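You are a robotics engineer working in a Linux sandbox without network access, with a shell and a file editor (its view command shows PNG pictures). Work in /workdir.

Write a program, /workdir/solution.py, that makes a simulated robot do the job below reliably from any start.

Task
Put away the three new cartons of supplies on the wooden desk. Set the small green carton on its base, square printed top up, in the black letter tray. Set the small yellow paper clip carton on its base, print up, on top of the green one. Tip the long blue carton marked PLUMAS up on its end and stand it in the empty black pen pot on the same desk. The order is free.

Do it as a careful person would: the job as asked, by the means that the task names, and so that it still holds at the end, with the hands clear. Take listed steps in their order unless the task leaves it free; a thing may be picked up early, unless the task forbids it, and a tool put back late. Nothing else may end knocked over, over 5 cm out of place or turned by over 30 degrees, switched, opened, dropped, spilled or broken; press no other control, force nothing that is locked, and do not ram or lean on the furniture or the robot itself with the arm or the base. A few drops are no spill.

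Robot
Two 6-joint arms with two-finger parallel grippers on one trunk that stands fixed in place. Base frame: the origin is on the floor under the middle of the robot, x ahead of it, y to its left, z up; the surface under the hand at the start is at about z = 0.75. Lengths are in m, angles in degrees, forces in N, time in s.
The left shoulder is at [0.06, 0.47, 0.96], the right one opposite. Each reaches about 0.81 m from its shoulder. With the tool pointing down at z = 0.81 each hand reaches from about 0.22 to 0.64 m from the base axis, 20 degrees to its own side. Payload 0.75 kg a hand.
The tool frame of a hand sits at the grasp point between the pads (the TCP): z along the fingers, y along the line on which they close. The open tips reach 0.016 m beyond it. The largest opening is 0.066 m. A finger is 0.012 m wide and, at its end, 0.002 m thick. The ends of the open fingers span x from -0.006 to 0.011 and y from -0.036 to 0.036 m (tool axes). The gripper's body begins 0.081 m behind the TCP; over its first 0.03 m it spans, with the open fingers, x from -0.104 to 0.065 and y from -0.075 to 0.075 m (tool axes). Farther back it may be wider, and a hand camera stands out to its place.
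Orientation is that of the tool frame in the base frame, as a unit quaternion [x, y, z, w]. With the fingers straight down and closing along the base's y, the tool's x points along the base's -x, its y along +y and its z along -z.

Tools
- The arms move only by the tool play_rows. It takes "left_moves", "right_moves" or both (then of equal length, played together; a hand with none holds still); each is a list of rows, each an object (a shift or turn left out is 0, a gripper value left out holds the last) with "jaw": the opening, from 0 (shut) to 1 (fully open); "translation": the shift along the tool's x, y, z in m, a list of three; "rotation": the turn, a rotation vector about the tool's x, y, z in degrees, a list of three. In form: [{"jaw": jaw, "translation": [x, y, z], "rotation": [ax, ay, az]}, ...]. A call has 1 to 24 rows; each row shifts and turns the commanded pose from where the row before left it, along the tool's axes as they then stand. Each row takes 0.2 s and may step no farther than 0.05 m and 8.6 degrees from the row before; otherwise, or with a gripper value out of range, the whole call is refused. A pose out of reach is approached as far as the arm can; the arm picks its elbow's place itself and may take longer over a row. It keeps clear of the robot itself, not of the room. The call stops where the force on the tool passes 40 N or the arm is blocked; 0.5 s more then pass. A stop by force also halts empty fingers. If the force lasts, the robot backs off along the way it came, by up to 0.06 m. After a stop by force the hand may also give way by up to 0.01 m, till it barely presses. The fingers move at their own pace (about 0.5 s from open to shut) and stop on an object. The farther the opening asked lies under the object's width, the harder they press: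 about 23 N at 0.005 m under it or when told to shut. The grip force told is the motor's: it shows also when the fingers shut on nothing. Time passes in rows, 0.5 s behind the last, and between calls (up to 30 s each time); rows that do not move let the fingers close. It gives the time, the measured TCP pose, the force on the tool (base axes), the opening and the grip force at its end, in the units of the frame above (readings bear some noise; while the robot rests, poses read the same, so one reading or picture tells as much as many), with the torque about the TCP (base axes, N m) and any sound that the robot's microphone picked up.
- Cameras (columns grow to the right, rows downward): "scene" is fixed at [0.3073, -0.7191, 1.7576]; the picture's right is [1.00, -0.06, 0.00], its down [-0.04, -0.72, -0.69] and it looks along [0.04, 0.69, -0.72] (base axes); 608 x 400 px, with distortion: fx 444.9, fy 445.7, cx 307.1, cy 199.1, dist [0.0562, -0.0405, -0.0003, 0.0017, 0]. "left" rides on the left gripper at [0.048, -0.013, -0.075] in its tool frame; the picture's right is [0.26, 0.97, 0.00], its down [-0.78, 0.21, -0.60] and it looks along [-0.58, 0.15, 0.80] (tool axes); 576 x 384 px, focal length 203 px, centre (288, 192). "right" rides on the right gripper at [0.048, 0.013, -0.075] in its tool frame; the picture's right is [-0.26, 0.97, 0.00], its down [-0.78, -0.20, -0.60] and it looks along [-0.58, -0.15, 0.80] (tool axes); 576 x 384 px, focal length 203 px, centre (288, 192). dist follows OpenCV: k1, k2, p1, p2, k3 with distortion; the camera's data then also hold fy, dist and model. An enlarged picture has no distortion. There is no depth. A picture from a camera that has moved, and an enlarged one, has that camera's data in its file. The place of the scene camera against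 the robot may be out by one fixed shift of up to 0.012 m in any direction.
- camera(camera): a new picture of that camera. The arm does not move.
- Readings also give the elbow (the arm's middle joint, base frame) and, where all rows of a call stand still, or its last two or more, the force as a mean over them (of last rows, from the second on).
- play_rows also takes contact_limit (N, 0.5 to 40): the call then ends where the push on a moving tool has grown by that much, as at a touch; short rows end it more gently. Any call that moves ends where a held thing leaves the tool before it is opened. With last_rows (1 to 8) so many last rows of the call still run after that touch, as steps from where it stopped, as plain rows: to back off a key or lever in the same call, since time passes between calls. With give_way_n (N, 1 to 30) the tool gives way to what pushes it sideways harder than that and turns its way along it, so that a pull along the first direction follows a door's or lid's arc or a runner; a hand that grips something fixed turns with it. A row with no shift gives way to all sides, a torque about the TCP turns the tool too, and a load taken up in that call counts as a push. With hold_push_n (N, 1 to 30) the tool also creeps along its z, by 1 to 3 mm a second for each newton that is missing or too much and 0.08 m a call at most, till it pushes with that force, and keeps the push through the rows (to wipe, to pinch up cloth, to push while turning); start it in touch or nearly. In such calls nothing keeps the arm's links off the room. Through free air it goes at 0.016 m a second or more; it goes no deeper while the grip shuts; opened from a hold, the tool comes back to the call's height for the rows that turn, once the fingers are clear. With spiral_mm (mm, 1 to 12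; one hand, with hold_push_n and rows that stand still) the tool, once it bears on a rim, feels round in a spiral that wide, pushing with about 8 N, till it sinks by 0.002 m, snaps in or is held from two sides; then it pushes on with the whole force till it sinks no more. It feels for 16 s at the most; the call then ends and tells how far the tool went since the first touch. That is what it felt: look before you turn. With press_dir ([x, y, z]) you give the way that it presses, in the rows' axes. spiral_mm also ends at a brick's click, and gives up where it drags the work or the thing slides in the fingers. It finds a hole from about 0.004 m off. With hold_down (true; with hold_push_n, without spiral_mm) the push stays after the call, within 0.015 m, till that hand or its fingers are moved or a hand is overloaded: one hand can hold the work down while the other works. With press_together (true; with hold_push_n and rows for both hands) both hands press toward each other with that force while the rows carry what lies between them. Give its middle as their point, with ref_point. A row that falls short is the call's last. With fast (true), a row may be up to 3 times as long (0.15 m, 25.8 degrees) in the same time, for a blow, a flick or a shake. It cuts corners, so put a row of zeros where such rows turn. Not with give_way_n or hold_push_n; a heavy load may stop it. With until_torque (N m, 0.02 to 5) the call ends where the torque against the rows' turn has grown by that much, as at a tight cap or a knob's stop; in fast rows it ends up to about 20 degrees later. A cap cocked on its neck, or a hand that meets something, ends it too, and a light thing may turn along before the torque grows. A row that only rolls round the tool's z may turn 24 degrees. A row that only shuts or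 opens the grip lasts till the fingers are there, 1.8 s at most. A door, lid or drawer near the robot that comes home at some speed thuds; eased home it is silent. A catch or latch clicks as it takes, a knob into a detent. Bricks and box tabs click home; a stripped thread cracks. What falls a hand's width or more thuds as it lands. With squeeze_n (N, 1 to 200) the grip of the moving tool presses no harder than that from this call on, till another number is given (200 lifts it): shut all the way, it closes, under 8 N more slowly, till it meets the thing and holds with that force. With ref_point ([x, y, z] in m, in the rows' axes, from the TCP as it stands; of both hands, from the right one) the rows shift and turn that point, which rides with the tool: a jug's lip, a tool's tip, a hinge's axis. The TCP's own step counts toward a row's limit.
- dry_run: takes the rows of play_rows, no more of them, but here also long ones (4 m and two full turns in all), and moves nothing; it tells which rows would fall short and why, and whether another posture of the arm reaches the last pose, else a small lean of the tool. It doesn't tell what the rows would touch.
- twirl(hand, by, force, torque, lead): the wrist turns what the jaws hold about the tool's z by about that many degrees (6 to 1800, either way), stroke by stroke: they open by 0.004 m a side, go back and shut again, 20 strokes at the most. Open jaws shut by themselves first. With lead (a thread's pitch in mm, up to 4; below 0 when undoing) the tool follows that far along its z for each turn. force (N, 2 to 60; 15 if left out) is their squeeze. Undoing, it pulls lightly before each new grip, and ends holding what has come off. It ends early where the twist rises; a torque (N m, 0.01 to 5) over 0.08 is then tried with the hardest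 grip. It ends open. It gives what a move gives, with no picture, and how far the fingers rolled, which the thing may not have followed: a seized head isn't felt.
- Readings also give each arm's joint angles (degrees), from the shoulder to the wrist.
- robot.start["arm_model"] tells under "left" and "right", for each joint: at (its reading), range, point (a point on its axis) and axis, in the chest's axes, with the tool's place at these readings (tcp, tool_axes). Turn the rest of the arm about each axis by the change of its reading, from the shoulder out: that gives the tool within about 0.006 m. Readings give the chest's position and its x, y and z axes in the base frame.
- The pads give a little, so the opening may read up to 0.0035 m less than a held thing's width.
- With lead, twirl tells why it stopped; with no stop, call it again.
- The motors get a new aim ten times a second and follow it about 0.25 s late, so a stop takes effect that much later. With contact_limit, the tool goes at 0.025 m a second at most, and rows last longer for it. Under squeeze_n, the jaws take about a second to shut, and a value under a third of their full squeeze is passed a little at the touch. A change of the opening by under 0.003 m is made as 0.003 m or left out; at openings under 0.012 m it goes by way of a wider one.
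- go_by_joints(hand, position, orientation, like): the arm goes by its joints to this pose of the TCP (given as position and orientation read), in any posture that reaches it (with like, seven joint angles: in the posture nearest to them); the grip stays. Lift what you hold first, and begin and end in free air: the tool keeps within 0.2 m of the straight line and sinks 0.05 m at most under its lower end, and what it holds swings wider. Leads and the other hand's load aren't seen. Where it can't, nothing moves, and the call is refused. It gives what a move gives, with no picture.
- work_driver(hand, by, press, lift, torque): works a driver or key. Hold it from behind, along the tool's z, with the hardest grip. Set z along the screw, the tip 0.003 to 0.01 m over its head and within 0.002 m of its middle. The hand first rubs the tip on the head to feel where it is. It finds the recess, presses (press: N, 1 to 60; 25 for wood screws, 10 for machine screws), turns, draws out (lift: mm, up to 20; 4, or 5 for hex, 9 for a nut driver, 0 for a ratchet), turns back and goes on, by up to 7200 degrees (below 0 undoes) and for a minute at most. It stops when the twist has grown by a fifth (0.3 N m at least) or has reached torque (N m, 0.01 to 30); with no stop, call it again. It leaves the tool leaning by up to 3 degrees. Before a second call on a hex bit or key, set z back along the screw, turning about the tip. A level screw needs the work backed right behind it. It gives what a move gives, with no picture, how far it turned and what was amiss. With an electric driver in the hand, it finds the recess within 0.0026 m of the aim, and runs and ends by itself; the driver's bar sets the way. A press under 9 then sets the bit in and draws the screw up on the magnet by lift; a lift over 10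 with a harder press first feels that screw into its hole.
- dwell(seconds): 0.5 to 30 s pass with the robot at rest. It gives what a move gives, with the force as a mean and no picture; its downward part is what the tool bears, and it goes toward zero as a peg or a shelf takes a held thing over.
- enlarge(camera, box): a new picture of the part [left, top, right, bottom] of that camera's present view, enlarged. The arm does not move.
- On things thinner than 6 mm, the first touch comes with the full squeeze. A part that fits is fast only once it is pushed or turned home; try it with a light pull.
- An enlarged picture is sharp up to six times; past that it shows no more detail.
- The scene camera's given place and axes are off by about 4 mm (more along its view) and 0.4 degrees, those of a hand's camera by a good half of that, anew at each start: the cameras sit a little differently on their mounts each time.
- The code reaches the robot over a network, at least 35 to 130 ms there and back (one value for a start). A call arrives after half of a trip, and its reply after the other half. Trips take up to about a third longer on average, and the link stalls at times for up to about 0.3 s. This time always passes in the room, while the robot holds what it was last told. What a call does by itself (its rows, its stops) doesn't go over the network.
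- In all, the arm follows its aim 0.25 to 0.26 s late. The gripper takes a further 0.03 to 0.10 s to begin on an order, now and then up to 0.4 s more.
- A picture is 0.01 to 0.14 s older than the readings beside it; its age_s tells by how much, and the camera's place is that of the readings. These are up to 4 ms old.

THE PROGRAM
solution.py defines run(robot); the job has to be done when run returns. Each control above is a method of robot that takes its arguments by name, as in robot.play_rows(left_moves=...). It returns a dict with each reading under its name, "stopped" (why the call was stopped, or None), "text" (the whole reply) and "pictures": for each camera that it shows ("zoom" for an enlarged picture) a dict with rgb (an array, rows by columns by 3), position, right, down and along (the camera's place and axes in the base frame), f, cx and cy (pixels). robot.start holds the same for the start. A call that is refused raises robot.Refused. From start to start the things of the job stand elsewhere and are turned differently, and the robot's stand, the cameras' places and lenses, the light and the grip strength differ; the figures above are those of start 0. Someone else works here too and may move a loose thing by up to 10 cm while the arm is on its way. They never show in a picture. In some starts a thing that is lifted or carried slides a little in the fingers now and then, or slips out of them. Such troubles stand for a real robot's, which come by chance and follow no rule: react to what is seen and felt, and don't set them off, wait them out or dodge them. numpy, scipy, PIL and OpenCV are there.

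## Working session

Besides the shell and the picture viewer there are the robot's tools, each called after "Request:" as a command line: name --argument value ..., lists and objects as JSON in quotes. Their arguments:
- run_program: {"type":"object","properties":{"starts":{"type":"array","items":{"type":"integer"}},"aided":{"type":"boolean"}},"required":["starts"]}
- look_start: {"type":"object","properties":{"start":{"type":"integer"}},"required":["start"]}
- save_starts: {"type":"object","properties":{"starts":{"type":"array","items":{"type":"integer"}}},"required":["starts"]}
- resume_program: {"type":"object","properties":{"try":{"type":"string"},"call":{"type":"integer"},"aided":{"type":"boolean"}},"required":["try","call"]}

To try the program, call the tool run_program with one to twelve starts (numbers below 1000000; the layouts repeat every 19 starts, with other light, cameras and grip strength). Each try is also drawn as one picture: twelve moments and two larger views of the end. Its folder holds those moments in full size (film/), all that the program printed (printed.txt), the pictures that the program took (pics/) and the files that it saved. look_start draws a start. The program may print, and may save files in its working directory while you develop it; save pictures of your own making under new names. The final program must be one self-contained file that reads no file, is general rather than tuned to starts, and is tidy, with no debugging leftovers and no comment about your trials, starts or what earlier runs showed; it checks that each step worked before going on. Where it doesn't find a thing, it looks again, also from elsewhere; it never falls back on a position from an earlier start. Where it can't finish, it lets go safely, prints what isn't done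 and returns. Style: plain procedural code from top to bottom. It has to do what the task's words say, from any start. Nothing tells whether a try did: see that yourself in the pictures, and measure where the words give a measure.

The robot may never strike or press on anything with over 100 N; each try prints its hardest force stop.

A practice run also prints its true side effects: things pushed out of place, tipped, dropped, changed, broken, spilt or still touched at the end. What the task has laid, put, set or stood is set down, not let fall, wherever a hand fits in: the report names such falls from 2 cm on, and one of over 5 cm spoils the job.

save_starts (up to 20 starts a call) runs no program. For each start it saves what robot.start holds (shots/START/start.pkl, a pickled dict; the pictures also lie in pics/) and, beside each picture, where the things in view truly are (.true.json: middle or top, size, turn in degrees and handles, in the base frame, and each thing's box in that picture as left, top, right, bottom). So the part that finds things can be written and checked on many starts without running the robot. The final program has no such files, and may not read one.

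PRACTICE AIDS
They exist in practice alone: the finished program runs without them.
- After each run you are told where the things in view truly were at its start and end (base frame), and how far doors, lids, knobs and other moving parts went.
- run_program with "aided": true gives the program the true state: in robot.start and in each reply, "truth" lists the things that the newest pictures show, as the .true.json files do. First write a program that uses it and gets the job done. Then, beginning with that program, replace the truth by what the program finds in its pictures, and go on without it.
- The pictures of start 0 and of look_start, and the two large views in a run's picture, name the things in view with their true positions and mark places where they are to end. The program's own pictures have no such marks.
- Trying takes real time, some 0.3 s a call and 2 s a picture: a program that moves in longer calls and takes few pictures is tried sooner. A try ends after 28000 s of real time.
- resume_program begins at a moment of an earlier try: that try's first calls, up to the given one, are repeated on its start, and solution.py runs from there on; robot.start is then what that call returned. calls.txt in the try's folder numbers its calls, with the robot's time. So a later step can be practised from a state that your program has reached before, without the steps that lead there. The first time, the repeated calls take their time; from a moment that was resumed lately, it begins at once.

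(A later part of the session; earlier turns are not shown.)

```bash
cd /workdir/dev && cat p3_find.py p4_room.py
```

```text
# ---------------------------------------------------------------- finding the cartons

def face_grid(name, face, step, margin=0):
    """Points that cover a face, and a margin of so many steps round it, in the rows and columns of its print."""
    normal, right, down, kind = face
    across = []
    for length in abs(np.array([right, down])) @ SIZE[name] + 2 * BASE_MARGIN * (kind == BASE):
        count = round(length / step)
        across.append((np.arange(-margin, count + margin) + 0.5) * length / count - length / 2)
    u, v = np.meshgrid(*across)
    return normal * SIZE[name] / 2 + u[..., None] * right + v[..., None] * down


def print_of(name, face, shape):
    fine = cv2.resize(PRINTS[name][face[3]], None, fx=4, fy=4, interpolation=cv2.INTER_CUBIC)
    return cv2.resize(fine, shape[::-1], interpolation=cv2.INTER_AREA)


def shades(view, name, plain):
    """The picture in the colour that best shows a carton's plain base, or else its prints."""
    rgb = view["rgb"]
    return rgb @ np.float32(TINT[name]) * 250 / (rgb.sum(2) + 40) if plain else rgb[..., 0]


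def facing(view, name, face, pose):
    """The cosine of the angle at which the camera looks onto a face."""
    sight = view["eye"][:3, 3] - apply(pose, face[0] * SIZE[name] / 2)
    return sight @ pose[:3, :3] @ face[0] / np.linalg.norm(sight)


def upper_face(pose):
    return max(FACES, key=lambda face: pose[2, :3] @ face[0])


def compare_face(view, layers, name, face, pose, step, sigma):
    """Picture against print on one face: differences, their change with the pose, weight and likeness."""
    eye, points = view["eye"], apply(pose, face_grid(name, face, step))
    seen = sample(layers, project(view, points))
    usable = np.pad(seen[1:-1, 1:-1, 3] > 0.99, 1)
    if usable.mean() < 0.15:
        return None
    local = (points - eye[:3, 3]) @ eye[:3, :3]
    depth = np.maximum(local[..., 2:], 1e-3)
    slope = np.dstack([seen[..., 1:3], -(seen[..., 1:3] * local[..., :2] / depth).sum(2)])
    slope = slope * view["f"] / depth @ eye[:3, :3].T
    stack = np.dstack([seen[..., 0], print_of(name, face, usable.shape), np.cross(points - pose[:3, 3], slope), slope,
                       np.ones(usable.shape)]).astype(np.float32) * usable[..., None]
    detail, shading = (cv2.GaussianBlur(stack, (0, 0), width * sigma / step, borderType=cv2.BORDER_CONSTANT)[usable]
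                       for width in (1, 4))
    stack = detail[:, :-1] / detail[:, -1:] - shading[:, :-1] / shading[:, -1:]
    light, ink, change = stack[:, 0], stack[:, 1], stack[:, 2:]
    light_size, ink_size = np.linalg.norm(light) + 1e-6, np.linalg.norm(ink) + 1e-6
    change = (change - np.outer(light, light @ change) / light_size ** 2) * ink_size / light_size
    likeness = (light @ ink / light_size / ink_size) ** (3 if face[3] == BASE else 1)
    return light * ink_size / light_size - ink, change, facing(view, name, face, pose), likeness


def fit_carton(view, name, pose, sigmas):
    """Move the pose till the carton's prints match the picture, ever less blurred. Gives it and a likeness up to 1."""
    surface, likeness = pose[2, 3] - abs(pose[2, :3]) @ SIZE[name] / 2, 0
    for sigma in sigmas:
        step, layers = min(sigma, 0.002), {}
        for _ in range(10):
            faces = [(face, face[3] == BASE) for face in FACES if facing(view, name, face, pose) > 0.15]
            for plain in {plain for _, plain in faces} - set(layers):
                image = blur(shades(view, name, plain), 0.45 * step * pixels_per_metre(view, pose[:3, 3]))
                layers[plain] = np.dstack([image, *np.gradient(image)[::-1], view["open"]]).astype(np.float32)
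            faces = [compare_face(view, layers[plain], name, face, pose, step, sigma) for face, plain in faces]
            faces = [face for face in faces if face]
            if not faces:
                return pose, 0
            normal, right_side = np.diag([2e7 * sigma ** 2] * 3 + [4000] * 3), np.zeros(6)
            for differences, change, weight, alike in faces:
                weighted = change.T * 100 * weight ** 2 * max(alike, 0.1) / (1 + (differences / 0.15) ** 2)
                normal, right_side = normal + weighted @ change, right_side - weighted @ differences
            correction = np.linalg.solve(normal, right_side)
            pose = nudged(pose, correction[:3], correction[3:])
            areas = np.array([len(differences) * (weight * step) ** 2 for differences, _, weight, _ in faces])
            likeness = areas @ [face[3] for face in faces] / max(areas.sum(), 3e-4)
            if abs(correction[3:]).max() < 0.03 * sigma and abs(correction[:3]).max() < sigma:
                break
    if np.linalg.norm(pose[:3, 3] - view["eye"][:3, 3]) > 0.35:
        # From afar the distance is uncertain, so the carton is slid along the line of sight onto its surface.
        flat, sight = resting(name, pose, surface), pose[:3, 3] - view["eye"][:3, 3]
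        share = (flat[2, 3] - pose[2, 3]) / sight[2]
        return frame(flat[:3, :3], pose[:3, 3] + share * sight), likeness * (abs(share) < 0.2)
    return pose, likeness


def match_face(view, name, face, poses, reach):
    """Slide a face's print over the picture in that face's plane, for each pose. Gives the best poses first."""
    step, found = 0.003, []
    margin = int(reach / step)
    image = blur(shades(view, name, face[3] == BASE), 0.9 * step * pixels_per_metre(view, poses[0][:3, 3]))
    layers = np.dstack([image * view["open"], view["open"]])
    grid = face_grid(name, face, step, margin)
    ink = blur(print_of(name, face, face_grid(name, face, step).shape[:2]), 0.9)
    for pose in poses:
        light, shown = cv2.split(sample(layers, project(view, apply(pose, grid))))
        area, inks, ink_squares, lights, products, light_squares = (
            cv2.matchTemplate(picture, ink ** power, cv2.TM_CCORR) for picture, power in (
                (shown + 1e-4, 0), (shown, 1), (shown, 2), (light, 0), (light, 1), (light ** 2 / (shown + 1e-4), 0)))
        spread = np.maximum(ink_squares - inks ** 2 / area, 1) * np.maximum(light_squares - lights ** 2 / area, 1000)
        scores = (products - inks * lights / area) / np.sqrt(spread) * (abs(area) / ink.size) ** 0.25
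        _, score, _, (column, row) = cv2.minMaxLoc(scores)
        found.append((score, pose @ shift(grid[row, column] - grid[margin, margin])))
    return [pose for _, pose in sorted(found, key=lambda entry: -entry[0])]


def best_fit(view, name, poses):
    """The carton's pose, starting from some guesses, or None. Its sides look alike, so it is also tried turned."""
    rough = sorted((fit_carton(view, name, pose, (0.0035, 0.002)) for pose in poses), key=lambda entry: -entry[1])
    pose, likeness = max((fit_carton(view, name, pose, (0.001, 0.001)) for pose, _ in rough[:2]),
                         key=lambda entry: entry[1])
    for twin in pose @ turn(2, np.radians([90, 180, 270] if name == "green" else [180])):
        if likeness < 0.93 and (other := fit_carton(view, name, twin, (0.0035, 0.002, 0.001)))[1] > likeness + 0.05:
            pose, likeness = other
    return pose if likeness > 0.7 else None


def refind_carton(view, name, pose):
    """The carton close to a pose that it had, or None."""
    turned = [nudged(pose, [0, 0, angle], 0) for angle in np.radians([-8, 0, 8])]
    return best_fit(view, name, [pose] + match_face(view, name, upper_face(pose), turned, 0.03)[:2])


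def search_carton(view, name, point, surface):
    """The carton near a point, turned any way and lying on any face, or None."""
    for faces in (FACES[:1], FACES[1:]):
        guesses = []
        for face in faces:
            normal, right, down, _ = face
            middle = [point[0], point[1], surface + abs(normal) @ SIZE[name] / 2]
            poses = shift(middle) @ turn(2, np.radians(np.arange(0, 360, 8))) @ frame([right, -down, normal])
            guesses += match_face(view, name, face, poses, 0.3 * SIZE[name][0] + 0.02)[:3]
        pose = best_fit(view, name, guesses)
        if pose is not None:
            return pose
    return None


def inside_desk(points):
    """How far points lie inside the desk's outline, seen from above."""
    cells = np.moveaxis((points - GRID_START) / CELL, -1, 0)
    return ndimage.map_coordinates(known["desk"], cells[:2], order=1, mode="nearest")


def from_shoulders(points):
    return np.min([np.linalg.norm((points - shoulder)[..., :2], axis=-1) for shoulder in SHOULDER.values()], 0)


def outside_plate(points):
    return (abs(points - PLATE_MIDDLE)[..., :2] - PLATE_SIZE[:2] / 2).max(-1)


def on_desk(points):
    """Which points lie over the desk and near enough to a shoulder."""
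    return (from_shoulders(points) < 0.95) & (inside_desk(points[None])[0] > -0.12)


def colour_spots(view, name):
    """Where on the desk patches of the carton's colour lie, the likeliest first."""
    hue, saturation, value = hue_saturation_value(view)
    low, high, least = COLOUR[name]
    mask = ((hue > low) & (hue < high) & (saturation > least) & (value > 0.25)) * view["open"]
    wood, spots = wood_and_dark(view)[0], []
    count, labels = cv2.connectedComponents(cv2.dilate(mask, disc(3)))
    for label in range(1, count):
        rows, columns = np.nonzero((labels == label) * mask)
        point = at_height(view, (columns.mean(), rows.mean()), DESK + SIZE[name][2] * 0.7)
        share = len(rows) / pixels_per_metre(view, point) ** 2 / (SIZE[name][0] * SIZE[name][1])
        if len(rows) >= 6 and 0.02 < share < 3 and on_desk(point):
            ring = cv2.dilate((labels == label).astype(np.uint8), disc(4)) > (labels == label)
            spots.append((abs(np.log(share / 0.55)) - 2 * wood[ring].mean(), point))
    return [point for _, point in sorted(spots, key=lambda entry: entry[0])]


# ---------------------------------------------------------------- finding the tray, the monitor and the pot

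def desk_cells(step, height):
    """A grid over all that the arms can reach, at one height."""
    ends = GRID_START + CELL * np.array(GRID_SHAPE)
    x, y = np.meshgrid(np.arange(GRID_START[0], ends[0], step), np.arange(GRID_START[1], ends[1], step), indexing="ij")
    return np.dstack([x, y, np.full(x.shape, height)])


def behind_plate(view, points):
    """Which points lie under the robot's plate or are hidden by it."""
    eye, top = view["eye"][:3, 3], PLATE_MIDDLE[2] + PLATE_SIZE[2] / 2
    through = points + (eye - points) * (top - points[..., 2:]) / (eye[2] - points[..., 2:])
    return np.minimum(outside_plate(points), outside_plate(through)) < 0.02


def edge_points(size, normal):
    """Points along the four edges of a rectangle, and for each the way out and the way along."""
    outs = np.repeat([out for out in np.vstack([np.eye(3), -np.eye(3)]) if out @ normal == 0], 9, axis=0)
    alongs = np.cross(outs, normal)
    return (outs / 2 + np.tile(np.linspace(-0.45, 0.45, 9), 4)[:, None] * alongs) * size, outs, alongs


def darkness(view):
    """Layers of a picture: dark with small gaps closed, how dark, open to view, and the angle to anything dark."""
    dark, black = np.uint8(wood_and_dark(view)[1]), np.uint8(hue_saturation_value(view)[2] < 0.1)
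    closed = cv2.morphologyEx(dark, cv2.MORPH_CLOSE, disc(4))
    dark, black = cv2.morphologyEx(dark, cv2.MORPH_OPEN, disc(1)), cv2.morphologyEx(black, cv2.MORPH_OPEN, disc(3))
    away = cv2.distanceTransform((1 - dark) * view["open"], cv2.DIST_L2, 3) / view["f"]
    return np.dstack([closed, dark + black, view["open"], away])


def tray_contrast(view, poses, width):
    """For each pose of the tray, how much of its outline is dark inside and bright outside, over a width."""
    edges, outs, _ = edge_points(TRAY, [0, 0, 1])
    points, outward = (vectors @ poses[:, :3, :3].swapaxes(1, 2) for vectors in (edges, outs))
    points += poses[:, None, :3, 3]
    # Of its far walls the top shows against the desk, of the near ones the foot. Its front wall is low.
    far = ((view["eye"][:3, 3] - points) * outward).sum(2) < 0
    points[..., 2] += TRAY[2] * np.where(outs[:, 1] < 0, 0.3, 1) * far
    layers, scores = darkness(view), 0
    for offset in (width / 3, width):
        inner, outer = (sample(layers, project(view, points + side * offset * outward)) for side in (-1, 1))
        scores += ((inner - outer)[..., 0] * inner[..., 2] * outer[..., 2]).mean(1) / 2
    return scores


def monitor_contrast(view, poses, width):
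    """The same for the monitor, which may be seen edge on. Bright parts within its outline count against it."""
    points, outward, along = (vectors @ poses[:, :3, :3].swapaxes(1, 2) for vectors in edge_points(PANEL, [1, 0, 0]))
    points, normal, width = points + poses[:, None, :3, 3] + PANEL_MIDDLE, poses[:, None, :3, 0], max(width, 0.025)
    sight = points - view["eye"][:3, 3]
    across = np.cross(along, sight)
    across *= np.sign((across * outward).sum(2, keepdims=True)) / np.linalg.norm(across, axis=2, keepdims=True)
    edges = points + normal * np.sign((across * normal).sum(2, keepdims=True)) * PANEL[0] / 2
    layers, scores = darkness(view), 0
    for offset in (width / 3, width):
        inner = sample(layers, project(view, points - offset * outward))
        outer = sample(layers, project(view, edges + offset * across))
        bright = np.minimum(inner[..., 3] * np.linalg.norm(sight, axis=2) / width, 1)
        scores += ((inner - outer)[..., 1] * inner[..., 2] * outer[..., 2] - 2 * bright).mean(1) / 2
    return scores


def fit_outline(views, contrast, near, reach):
    """The pose with the best contrast within a reach of another, and that contrast."""
    pose = near
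    for span, step, turns in ((reach, 0.015, np.arange(-24, 25, 6)), (0.016, 0.004, np.arange(-4.5, 5, 1.5))):
        steps = np.arange(-round(span / step), round(span / step) + 1) * step
        x, y, angle = (grid.ravel() for grid in np.meshgrid(steps, steps, np.radians(turns)))
        poses = shift(np.column_stack([x, y, 0 * x])) @ pose @ turn(2, angle)
        scores = sum(contrast(view, poses, 3 * step) for view in views)
        change = np.linalg.norm((poses - near)[:, :3] * [0.15, 0, 0, 1], axis=(1, 2))
        best = np.argmax(scores - 0.4 * change)
        pose = poses[best]
    return pose, scores[best]


def search_outline(views, contrast, middles, degrees):
    """The pose with the best contrast at any of some places and turns, and that contrast."""
    if not len(middles):
        return np.eye(4), 0
    poses = shift(middles) @ turn(2, np.radians(degrees))[:, None]
    scores = [sum(contrast(view, part.reshape(-1, 4, 4), 0.06) for view in views) for part in np.split(poses, 3)]
    return fit_outline(views, contrast, poses.reshape(-1, 4, 4)[np.argmax(scores)], 0.045)


def find_tray():
    """Look for the tray in the latest views."""
    views, cells = [placed(view) for view in known["views"][-9:]], desk_cells(0.025, DESK)
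    votes = 0
    for view in views:
        seen = sample(darkness(view), project(view, cells))
        votes += (3 * seen[..., 0] - 2) * seen[..., 2] * ~behind_plate(view, cells)
    likely = ndimage.binary_erosion(votes > 0, disc(2)) & on_desk(cells)
    pose, score = search_outline(views, tray_contrast, cells[likely], np.arange(0, 360, 15))
    if score > 0.9 and max(fit_outline([view], tray_contrast, pose, 0.03)[1] for view in views) > 0.42:
        known["poses"]["tray"] = pose


def find_monitor(least=0.2):
    """Look for the monitor beside the left arm in that hand's views."""
    views, cells = views_of("left"), desk_cells(0.025, DESK)
    seen = np.array([sample(darkness(view), project(view, cells + PANEL_MIDDLE)) for view in views])
    likely = ndimage.binary_dilation((seen[..., 1] * seen[..., 2]).any(0), disc(2)) & (seen[..., 3].max(0) < 0.15)
    likely &= (cells[..., 1] > SHOULDER["left"][1]) & (outside_plate(cells) > 0) & (inside_desk(cells) > -0.25)
    pose, score = search_outline(views, monitor_contrast, cells[likely], np.arange(0, 180, 10))
    if score > least:
        known["poses"]["monitor"] = pose


def rim_contrast(view, feet, step):
    """For each place of the pot's foot, how clearly its rim shows as an even dark band with an edge on both sides."""
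    light = np.log(blur(view["rgb"][..., 0], 0.4 * step * pixels_per_metre(view, feet.mean(0))) + 25)
    layers, points = np.dstack([light, view["open"]]).astype(np.float32), feet[:, None] + RIM
    across = np.cross(np.cross([0, 0, 1], CIRCLE), points - view["eye"][:3, 3])
    across /= np.linalg.norm(across, axis=2, keepdims=True)
    half = 0.003 * abs(across[..., 2:]) + 0.0011 * np.linalg.norm(across[..., :2], axis=2, keepdims=True)
    band, beside = (np.array([sample(layers, project(view, points + side * out * across)) for side in (1, -1)])
                    for out in (np.maximum(half - 0.8 * step, 0), half + 0.8 * step))
    shown = beside[..., 1].min(0) > 0.99
    count = np.maximum(shown.sum(1, keepdims=True), 1)
    uneven = abs(band[..., 0] - (band[..., 0].mean(0) * shown).sum(1, keepdims=True) / count)
    rise = beside[..., 0] - band[..., 0]
    contrast = (np.clip(rise, 0, 0.7) + np.clip(-rise, 0, 0.25) - 0.7 * uneven).mean(0)
    return (contrast * shown).sum(1) / np.maximum(count[:, 0], len(RIM) / 2)


def fit_pot(view, near, reach):
    """The pose of the pot's foot within a reach of a point, or None."""
    foot = np.array([near[0], near[1], DESK])
    close = np.linalg.norm(foot - view["eye"][:3, 3]) < 0.42
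    for span, step, depth in ((reach, 0.002, 0), (0.004, 0.001, 0.012 * close), (0.001, 0.0003, 0.003 * close)):
        steps, sight = np.arange(-span, span + step / 2, step), foot + RIM.mean(0) - view["eye"][:3, 3]
        depths = np.unique(np.linspace(-depth, depth, 11))
        x, y, nearer = (grid.reshape(-1, 1) for grid in np.meshgrid(steps, steps, depths))
        feet = foot + np.hstack([x, y, 0 * x]) + nearer * sight / np.linalg.norm(sight)
        scores = rim_contrast(view, feet, max(step, 0.001))
        foot = feet[np.argmax(scores - 300 * (feet[:, 2] - DESK) ** 2)]
    return shift([foot[0], foot[1], DESK]) if scores.max() > 0.17 else None


def pot_spots(view):
    """Places where a dark foot stands alone on the desk under a dark ring, the likeliest first."""
    cells = desk_cells(0.004, DESK)
    wood, dark = (sample(mask * view["open"], project(view, cells)) * ~behind_plate(view, cells)
                  for mask in wood_and_dark(view))
    around = disc(17) - np.pad(disc(12), 5)
    scores = cv2.filter2D(dark, -1, disc(8) / disc(8).sum()) ** 2 * cv2.filter2D(wood, -1, around / around.sum())
    likely = scores > max(0.1, np.quantile(scores, 0.98))
    if not likely.any():
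        return []
    scores[likely] *= rim_contrast(view, cells[likely], 0.004)
    peaks = likely & (scores == ndimage.maximum_filter(scores * likely, 17)) & (scores > 0.015)
    return [point for point in cells[peaks][np.argsort(-scores[peaks])] if on_desk(point)]


# ---------------------------------------------------------------- keeping clear of things

def box_distance(points, pose, size):
    beyond = abs((points - pose[:3, 3]) @ pose[:3, :3]) - size / 2
    return np.linalg.norm(np.maximum(beyond, 0), axis=-1) + np.minimum(beyond.max(-1), 0)


def post_distance(points, middle, radius, top):
    out, up = np.linalg.norm(points[..., :2] - middle[:2], axis=-1) - radius, points[..., 2] - top
    return np.hypot(np.maximum(out, 0), np.maximum(up, 0)) + np.minimum(np.maximum(out, up), 0)


def outside_tray(points):
    """How far points lie outside the tray's walls, seen from above; negative inside them."""
    tray = known["poses"]["tray"]
    return (abs((points - tray[:3, 3]) @ tray[:3, :2]) - TRAY[:2] / 2).max(-1)


def distance_to(name, points):
    pose = known["poses"][name]
    if name == "tray":
        return np.hypot(outside_tray(points), np.maximum(points[..., 2] - DESK - TRAY[2], 0))
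    if name == "monitor":
        return box_distance(points, pose, PANEL + 2 * PANEL_MIDDLE) - 0.008
    if name == "pot":
        return post_distance(points, pose[:3, 3], POT_RADIUS, DESK + POT_HEIGHT)
    return box_distance(points, pose, SIZE[name])


def signed_distance(mask):
    """How far each cell of the grid lies inside a mask; negative outside it."""
    return CELL * (ndimage.distance_transform_edt(mask) - ndimage.distance_transform_edt(~mask))


def map_desk(views):
    """Map the bare wood that several views agree on, and the outline round it and the robot. Walls lie beyond that."""
    cells, votes = desk_cells(CELL, DESK), dict.fromkeys(known["lens"], 0)
    for view in views:
        wood, dark = wood_and_dark(view)
        votes[view["camera"]] += sample((2.0 * wood + 0.5 * dark - 1) * view["open"], project(view, cells))
    wood = np.clip(votes["scene"], -1.2, 1.2) + sum(votes[hand] * (1 if known["sightings"][hand] else 0.5)
                                                    for hand in SIDE) > 1.3
    wood = ndimage.binary_opening(wood, iterations=2)
    parts = ndimage.label(ndimage.binary_dilation(wood, iterations=2))[0]
    wood &= np.isin(parts, parts[(outside_plate(cells) < 0.2) & (cells[..., 0] > 0)])
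    from_things = np.min([outside_plate(cells)] + [distance_to(name, cells) for name in known["poses"]], 0)
    outline = np.uint8(wood | (from_things < 0.005))
    cv2.fillConvexPoly(outline, cv2.convexHull(cv2.findNonZero(outline)), 1)
    known["desk"] = signed_distance((outline > 0) | (from_shoulders(cells) < 0.37))
    known["bare"] = signed_distance(wood)


def map_room():
    """Map the desk, and the distance to the low things on it, which look dark from every side."""
    views = [placed(view) for view in known["views"]]
    map_desk(views)
    heights = GRID_START[2] - DESK + CELL * np.arange(GRID_SHAPE[2])
    cells = desk_cells(CELL, DESK)[:, :, None] + np.outer(heights, [0, 0, 1])
    over = (known["desk"] > 0) & (outside_plate(cells[:, :, 0]) > 0.03)
    for name in {"tray", "pot"} & set(known["poses"]):
        over &= (outside_tray(cells[:, :, 0]) if name == "tray" else distance_to(name, cells[:, :, 0])) > 0.045
    columns, empty, shown = cells[over], False, dict.fromkeys(known["lens"], 0)
    for view in views:
        dark = cv2.morphologyEx(np.uint8(wood_and_dark(view)[1]), cv2.MORPH_OPEN, disc(1))
        room = np.minimum(*[cv2.distanceTransform(mask, cv2.DIST_L2, 3) * gain / view["f"]
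                            for mask, gain in ((1 - dark * view["open"], 1), (view["open"], 3))])
        seen = sample(np.dstack([room, view["open"]]), project(view, columns))
        doubt = 0.012 if view["camera"] == "scene" else 0.025 if known["sightings"][view["camera"]] else 0.06
        empty |= seen[..., 0] > doubt + 0.005 / np.linalg.norm(columns - view["eye"][:3, 3], axis=2)
        shown[view["camera"]] += seen[..., 1] > 0.5
    solid = np.zeros(GRID_SHAPE, bool)
    solid[over] = ~empty & (np.minimum(shown["scene"], 1) + shown["left"] + shown["right"] > 1) & (heights < 0.11)
    parts = ndimage.label(ndimage.binary_opening(solid, np.ones((2, 2, 1))))[0]
    known["room"] = -signed_distance((parts > 0) & np.isin(parts, parts[..., 0]))


def from_clutter(points):
    cells = np.moveaxis((points - GRID_START) / CELL, -1, 0)
    return ndimage.map_coordinates(known["room"], cells, order=1, mode="nearest")


def short_of(value, wanted):
    """A cost that is 0 from the wanted value upward and 1 at zero."""
    return np.maximum(1 - value / wanted, 0) ** 2


def crowding(hand, joints, handled=None, load=np.zeros((0, 3))):
    """A cost for how close the arm, and points that it carries, come to things other than the one handled."""
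    balls, tool = arm_balls(hand, joints)
    points = np.concatenate([load @ tool[:, :3, :3].swapaxes(1, 2) + tool[:, None, :3, 3], balls], 1)
    radii, leeway = (np.pad(sizes, (len(load), 0)) for sizes in (BALL_RADII - BALL_LEEWAY, BALL_LEEWAY))
    other = "left" if hand == "right" else "right"
    gaps = [points[..., 2] - DESK, box_distance(points, known["stand"] @ shift(PLATE_MIDDLE), PLATE_SIZE),
            KDTree(arm_balls(other, posture(other))[0]).query(points, distance_upper_bound=0.15)[0] - 0.06]
    gaps += [distance_to(name, points) for name in known["poses"] if name != handled]
    gaps += [inside_desk(points) - leeway] + [np.linalg.norm(points - bump, axis=-1) - 0.03 for bump in known["bumps"]]
    gaps = np.min(gaps, 0)
    for shoulder in SHOULDER.values():
        gaps[:, :-7] = np.minimum(gaps[:, :-7], post_distance(points[:, :-7], shoulder, 0.075, 0.99))
    body = np.nonzero((HAND_BALLS[:, 2] < -0.08) & (HAND_BALLS[:, 2] > -0.12))[0]
    folded = np.linalg.norm(balls[:, body, None] - balls[:, None, -14:], axis=-1).min(2) - BALL_RADII[body] - 0.035
    # Shelves and fittings may hang on the walls, so away from the shoulders the arm stays low and off the desk's edge.
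    above = points[..., 2] - DESK
    hanging = np.maximum(np.minimum(0.44 - above, np.maximum(inside_desk(points) - 0.05, 0.2 - above)),
                         0.4 - from_shoulders(points))
    return (50 * short_of((gaps - radii).min(1), 0.025) + 30 * short_of(folded.min(1), 0.015)
            + 12 * short_of((from_clutter(points) - radii).min(1), 0.025) ** 0.5
            + 6 * short_of((hanging - radii).min(1), 0.025) ** 0.5)


def strain(joints):
    """A cost for postures near the ends of the joints' ranges, nearly straight or with the wrist over the shoulder."""
    out = UPPER_ARM * np.sin(joints[..., 1] + ELBOW_BEND) + FOREARM * np.sin(joints[..., 1] + joints[..., 2])
    return (60 * short_of(np.minimum(joints - LOWEST, HIGHEST - joints), np.radians(12)).sum(-1)
            + 150 * short_of(joints[..., 2] - ELBOW_BEND, np.radians(48)) + 40 * short_of(out, 0.13))


def best_postures(hand, passes, handled=None, load=np.zeros((0, 3))):
    """For each run of tool poses, the cost of passing through them and the posture at the first."""
    joints = postures_for(hand, passes).swapaxes(1, 2)
    costs = (strain(joints) + 15 * short_of(abs(joints[..., 4]), np.radians(28)) + (joints[..., 3] / 1.8) ** 4
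             + 3 * (1 + passes[:, None, :, 2, 2]))
    costs = np.nan_to_num(costs + 3 * np.maximum(np.ptp(joints, axis=2).max(-1, keepdims=True) - 0.7, 0), nan=1e6)
    hopeful = costs.max(2) < TOO_COSTLY
    if hopeful.any():
        costs[hopeful] += crowding(hand, joints[hopeful].reshape(-1, 6), handled, load).reshape(hopeful.sum(), -1)
    totals = (costs.max(2) + costs.mean(2)) / 2
    return totals.min(1), joints[np.arange(len(passes)), totals.argmin(1), 0]
```

```bash
cd /workdir/dev && cat p7_look.py; cat probe7.py; cat off.py; cat build.py
```

```text
# ---------------------------------------------------------------- looking

def surface_at(point):
    return FLOOR if "tray" in known["poses"] and outside_tray(point) < 0 else DESK


def spot(robot, view, name):
    """Look closely at each likely place of a carton or the pot in a fresh view. Gives its pose or None."""
    for point in (pot_spots(view) if name == "pot" else colour_spots(view, name))[:3]:
        if name == "pot":
            pose = fit_pot(take_close_up(robot, view["camera"], point + [0, 0, POT_HEIGHT], 0.08), point, 0.02)
        else:
            close_up = take_close_up(robot, view["camera"], point, SIZE[name][0] / 2 + 0.05)
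            pose = search_carton(close_up, name, point, surface_at(point))
        if pose is not None:
            return pose
    return None


def look_out(robot, lookout, hands=tuple(SIDE)):
    """Bring the hands to a lookout, where there is room. Gives what their cameras and the scene camera then see."""
    for hand in hands:
        if best_postures(hand, lookout_pose(hand, *lookout)[None, None])[0] < TOO_COSTLY / 3:
            travel_to_best(robot, hand, [[lookout_pose(hand, *lookout)]])
    views = [take_view(robot, camera) for camera in ("scene", *hands)]
    known["views"] += views
    return views


def look_around(robot, names):
    """Look from one lookout after another till these things are found."""
    poses = known["poses"]
    for lookout in LOOKOUTS:
        if all(name in poses for name in names):
            break
        views = look_out(robot, lookout)
        map_room()
        if "tray" not in poses:
            find_tray()
        for name, view in itertools.product(names, views):
            if name not in poses and name != "tray" and (pose := spot(robot, view, name)) is not None:
                poses[name] = pose
        map_room()
    missing = [name for name in names if name not in poses]
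    if missing:
        raise Trouble(f"not found by any camera: {', '.join(missing)}")


def survey(robot):
    """Get to know the room, the hands' cameras and where the things of the job are."""
    for lookout in LOOKOUTS[1:3]:
        look_out(robot, lookout)
    for hand in SIDE:
        calibrate_mount(hand, views_of(hand))
    map_room()
    find_monitor(least=0.8)
    if "monitor" not in known["poses"]:
        for lookout in LOOKOUTS[3:5]:
            look_out(robot, lookout, ["left"])
        map_room()
        find_monitor()
    look_around(robot, ["tray", "pot", *SIZE])
    find_monitor()


def bearings_toward(hand, name, side=0, tilt=0):
    """Bearings of the tool from which to look at a thing, round a side and tilt in degrees, and a cost for each."""
    choices = np.array(list(itertools.product((-50, -25, 0, 25, 50), (-30, -15, 0, 15, 30))))
    headings = heading_from(hand, known["poses"][name][:3, 3]) + np.radians(side + choices[:, 0])
    return pointing_down(headings, np.radians(tilt + choices[:, 1])), ((choices / [20, 12]) ** 2).sum(1)


def look_at(robot, hand, points, distance, bearings, costs):
    """Bring the tool, in one of some bearings, to where its camera sees points past the fingers and their load."""
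    view = past_load(view_from(hand, known["lens"][hand]))
    clear = cv2.erode(view["open"], disc(18), borderValue=0)
    spots = np.mgrid[-0.24:0.05:0.03, -0.15:0.16:0.03, 0.02:0.28:0.03].reshape(3, -1).T
    poses = (shift(points.mean(0)) @ bearings[:, None] @ shift(-spots)).reshape(-1, 4, 4)
    in_tool = (points - poses[:, None, :3, 3]) @ poses[:, :3, :3]
    seen = sample(clear, project(dict(view, eye=known["mount"][hand]), in_tool)).mean(1)
    eyes = poses @ known["mount"][hand]
    sight = points.mean(0) - eyes[:, :3, 3]
    away = np.linalg.norm(sight, axis=1)
    costs = (np.repeat(costs, len(spots)) + 40 * (1 - seen)
             + ((away - distance) / 0.04) ** 2 + 40 * short_of(-sight[:, 2] / away, 0.85)
             + 8 * (1 - (sight * eyes[:, :3, 2]).sum(1) / away) + 20 * short_of(poses[:, 2, 3] - DESK - 0.08, 0.05))
    chosen = np.argsort(costs)[:600]
    travel_to_best(robot, hand, poses[chosen, None], costs[chosen])


def sight_carton(robot, hand, name, calibrate=False):
    """Measure a carton that the hand's camera is facing. Gives how far it lies from where it was thought to be."""
    view, before = past_pot(past_load(take_view(robot, hand))), levelled(name)
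    pose = refind_carton(view, name, known["poses"].pop(name))
    if pose is None:
        pose = spot(robot, view, name)
    if pose is None:
        pose, calibrate = spot(robot, past_load(take_view(robot, "scene")), name), False
        if pose is None:
            raise Trouble(f"the {name} carton is not where it was")
        known["poses"][name] = pose
        return np.inf
    if calibrate:
        in_tool = np.linalg.inv(tool_pose(hand)) @ pose
        known["sightings"][hand].append((name, known["reading"], in_tool))
        known["views"].append(view)
        calibrate_joints(hand)
        pose = tool_pose(hand) @ in_tool
    known["poses"][name] = pose
    distance, angle = apart(before, levelled(name))
    return distance + 0.05 * angle


def look_at_carton(robot, hand, name, side=0, tilt=0):
    corners = apply(known["poses"][name], CORNERS * SIZE[name])
    look_at(robot, hand, corners, 0.21, *bearings_toward(hand, name, side, tilt))


def sight_pot(robot, hand, reach, bearings, costs):
    """Measure the pot, which may be off by some reach. Gives how far it lies from where it was thought to be."""
    before = known["poses"]["pot"]
    rim = apply(before, RIM[::3])
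    look_at(robot, hand, rim, 0.175 + reach, bearings, costs)
    view = past_load(take_close_up(robot, hand, rim.mean(0), 0.055 + reach))
    pose = fit_pot(view, known["poses"].pop("pot")[:3, 3], reach)
    if pose is not None:
        known["poses"]["pot"] = pose
        return apart(before, pose)[0]
    for camera in (hand, "scene"):
        if (pose := spot(robot, past_load(take_view(robot, camera)), "pot")) is not None:
            known["poses"]["pot"] = pose
            return np.inf
    raise Trouble("the pen pot is not where it was")


def study(robot, hand, name):
    """Calibrate an arm by looking at a carton from three sides."""
    for side, tilt in ((0, 20), (45, -5), (-45, -5)):
        look_at_carton(robot, hand, name, side, tilt)
        sight_carton(robot, hand, name, calibrate=True)
    if hand == "left":
        find_monitor()
    map_room()


def check_holder(robot, hand, holder):
    """Measure the tray or the pot anew, now that the arm which will go there is calibrated."""
    known["unchecked"].remove(holder)
    if holder == "tray":
        from_afar, from_hand = (fit_outline(views_of(camera), tray_contrast, known["poses"]["tray"], 0.045)[0]
                                for camera in ("scene", hand))
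        known["scene_shift"] += (from_hand - from_afar)[:3, 3]
        known["poses"]["tray"] = from_hand
    else:
        sight_pot(robot, hand, 0.09, *bearings_toward(hand, "pot", tilt=5))
        known["views"].append(take_view(robot, hand))
        find_monitor()
    map_room()


def sight_load(robot, hand):
    """Measure how the carton sits in the fingers. Gives how far it has slid."""
    name, before = known["held"][hand]
    if not holds(hand):
        raise Trouble(f"the {name} carton is not in the fingers")
    view, tool = take_view(robot, hand), tool_pose(hand)
    pose = best_fit(view, name, [tool @ before])
    if pose is None or apart(pose, tool @ before)[0] > 0.015:
        guesses = [] if pose is None else [pose]
        for swung in tool @ shift(PAD) @ turn(1, np.radians(np.arange(-72, 73, 12))) @ shift(-PAD) @ before:
            face = max(FACES, key=lambda face: facing(view, name, face, swung))
            sunk = swung @ shift(np.outer(np.arange(-0.03, 0.021, 0.01), face[0]))
            guesses += [swung] + match_face(view, name, face, sunk, 0.03)[:1]
        pose = best_fit(view, name, guesses)
    if pose is None:
        raise Trouble(f"the {name} carton cannot be made out in the fingers")
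    known["held"][hand] = name, np.linalg.inv(tool) @ pose
    distance, angle = apart(tool @ before, pose)
    return distance + 0.07 * angle


def sight_tray(robot, hand):
    """Check the tray's place from above it. Gives how far it lies from where it was thought to be."""
    before, views = known["poses"]["tray"], [past_load(take_view(robot, camera)) for camera in (hand, "scene")]
    (kept, kept_score), (moved, moved_score) = (fit_outline(views, tray_contrast, before, reach) for reach in (0, 0.12))
    known["poses"]["tray"] = moved if moved_score > kept_score + 0.25 else kept
    return apart(before, known["poses"]["tray"])[0]


def sight_destination(robot, hand, name):
    """With a carton in the hand, measure the green carton or the pot from beside where the hand will come down."""
    bearing = frame(plan_set_down(hand, name, goals_for(name))[:3, :3])
    leans = np.array([0, -15, 15, -30, 30, -45, 45])
    bearings, costs = bearing @ turn(1, np.radians(leans)), (leans / 15) ** 2
    if name == "blue":
        return sight_pot(robot, hand, 0.045, bearings, costs)
    top = apply(known["poses"]["green"], face_grid("green", FACES[0], 0.015).reshape(-1, 3))
    look_at(robot, hand, top, 0.19, bearings, costs)
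    return sight_carton(robot, hand, "green")


def lookout_pose(hand, heading, tilt, more=0):
    heading = np.radians(heading * SIDE[hand])
    return shift(SHOULDER[hand] + turn(2, heading)[:3, :3] @ [0.22, 0, 0.2]) @ pointing_down(heading+np.radians(more), np.radians(tilt))
def _run(robot):
    begin(robot)
    for lookout in LOOKOUTS[1:3]:
        look_out(robot, lookout)
    for hand in SIDE:
        calibrate_mount(hand, views_of(hand))
    map_room()
    for lk in [(85,10),(100,10),(115,10),(130,10),(120,32),(100,32),(70,30,60),(45,35,75),(70,-15),(-5,22)]:
        travel_to_best(robot,'left',[[lookout_pose('left',*lk)]]); take_view(robot,'left')
import common as C, sol as S, numpy as np, cv2, pickle, glob, json, time, types
from sol import *
NAME={'green':'eyelet box','yellow':'paper clip box','blue':'pen box','tray':'letter tray','pot':'pen pot'}
np.set_printoptions(precision=3,suppress=True,linewidth=170)
def init(st): begin(types.SimpleNamespace(start=st))
def mk(p,cam,reading):
    v=placed(dict(p,camera=cam,reading=reading)); v['open']=unblocked(v); return v
def tpose(t):
    T=shift(t['centre'])@turn(2,np.radians(t['yaw']))
    if t['name'] in ('letter tray','pen pot'): T[2,3]=DESK
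    return T
def drawbox(im,v,T,size,col=(255,0,0)):
    uv=project(v,apply(T,CORNERS*size))
    for i in range(8):
        for j in range(i):
            if abs(CORNERS[i]-CORNERS[j]).sum()==1: cv2.line(im,np.round(uv[i]).astype(int).tolist(),np.round(uv[j]).astype(int).tolist(),col,1)
def drawpot(im,v,c,col=(255,0,0)):
    a=np.linspace(0,6.283,40)
    for z in (0,POT_HEIGHT): cv2.polylines(im,[np.round(project(v,np.c_[c[0]+.04*np.cos(a),c[1]+.04*np.sin(a),0*a+DESK+z])).astype(np.int32)],True,col,1)
def load(run):
    L=pickle.load(open(glob.glob(f'/workdir/runs/{run}/log.pkl')[-1],'rb'))
    for n,k,r in L:
        if isinstance(r,dict):
            for p in r['pictures'].values(): p['rgb']=cv2.imdecode(p['rgb'],1)
    return L
class Done(BaseException): pass
class Fake:
    class Refused(Exception): pass
    def __init__(s,L,upto=10**9): s.L=L; s.i=0; s.start=L[0][2]; s.upto=upto
    def __getattr__(s,n):
        def f(**k):
            s.i+=1
            if s.i>=min(len(s.L),s.upto+1): raise Done()
            m,kk,r=s.L[s.i]
            if m!=n: print('diverged at',s.i,m,n); raise Done()
            if isinstance(r,str): raise s.Refused(r)
            return r
        return f
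def replay(L,upto):
    try: S.run(Fake(L,upto))
    except Done: pass
def views(L):
    "all pictures of a log as (index, kind, view)"
    rd=L[0][2]; out=[]
    for i,(n,k,r) in enumerate(L):
        if isinstance(r,str) or i==0: continue
        if n in('camera','enlarge'): out.append((i,n,dict(list(r['pictures'].values())[0],camera=k['camera'],reading=rd,truth={t['name']:t for t in r.get('truth') or []})))
        else: rd=r
    return out
def full(v): v=placed(v); v['open']=unblocked(v); return v
def roompic():
    solid=known['room']<0; top=np.where(solid.any(2),solid.shape[2]-np.argmax(solid[...,::-1],2),0)
    ims=[]
    for k in (2,10,18,26,34):
        im=np.dstack([solid[...,k]*255,(known['bare']>0)*120,0*top]).astype(np.uint8)
        for n,p in list(known['poses'].items())+[(h,shift(SHOULDER[h])) for h in SIDE]:
            c=np.round((p[:2,3]-GRID_START[:2])/CELL).astype(int); cv2.circle(im,(int(c[1]),int(c[0])),2,(0,200,255),-1)
        ims.append(cv2.resize(im[::-1,::-1],None,fx=2,fy=2,interpolation=0))
    return ims
import re
def calib(run,L,upto=10**9):
    "restore calibration from the log without replaying"
    init(L[0][2]); V=views(L)
    for h in SIDE: calibrate_mount(h,[full(v) for i,n,v in V if n=='camera' and v['camera']==h][:3])
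    for l in open(glob.glob(f'/workdir/runs/{run}/trace.txt')[-1]):
        m=re.match(r'\[(\d+) .* sight_carton (\w+) .* off (\[.*?\])',l)
        if m and int(m[1])<=upto: known['offsets'][m[2]]=np.radians(eval(m[3])); known['sightings'][m[2]].append(int(m[1]))
    T={t['name']:t for t in L[0][2].get('truth') or []}
    for i,n,v in V: T={**T,**v['truth']}; v['truth']=T
    return V
import pickle,sys,numpy as np,cv2,glob
TEX=pickle.load(open('/workdir/dev/prints.pkl','rb'))
SZ={'green':(60,60,40),'yellow':(70,48,26),'blue':(155,55,24)}; RAMP='.,:-=+*%#@'
def art(t,w,h):
    a=cv2.resize(t,(round(w/2),round(h/2)),interpolation=cv2.INTER_AREA); return [''.join(RAMP[v] for v in r) for r in np.clip(np.round(a*9),0,9).astype(int)]
out='# How light the prints are in red light, in cells of about 2 mm: the top, a long side and a short side.\nSHADES = "%s"\nPRINT_ART = {\n'%RAMP
for n,(l,w,h) in SZ.items():
    parts=[art(TEX[n][0],l,w),art(TEX[n][1],l,h),art(TEX[n][2],w,h)]
    out+='    "%s": """\n'%n+'\n\n'.join('\n'.join('        '+r for r in p) for p in parts)+'""",\n'
out+='''}
# A carton's base is plain, so its outline within a margin stands in for a print.
BASE_MARGIN = 0.006
PRINTS = {name: [np.array([[SHADES.index(mark) / 9 for mark in row] for row in face.split()])
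                 for face in art.split("\\n\\n")] for name, art in PRINT_ART.items()}
PRINTS = {name: faces + [np.pad(np.ones_like(faces[TOP]), 3)] for name, faces in PRINTS.items()}'''
src=''.join(open(f).read() for f in sorted(glob.glob('/workdir/dev/p[0-9]_*.py'))).replace('#PRINTS#',out).rstrip()+'\n'
open('/workdir/dev/sol.py','w').write(src)
if len(sys.argv)>1:
    if sys.argv[1]!='final': src+=''.join(open('/workdir/dev/'+f).read() for f in sys.argv[1:])
    open('/workdir/solution.py','w').write(src)
```

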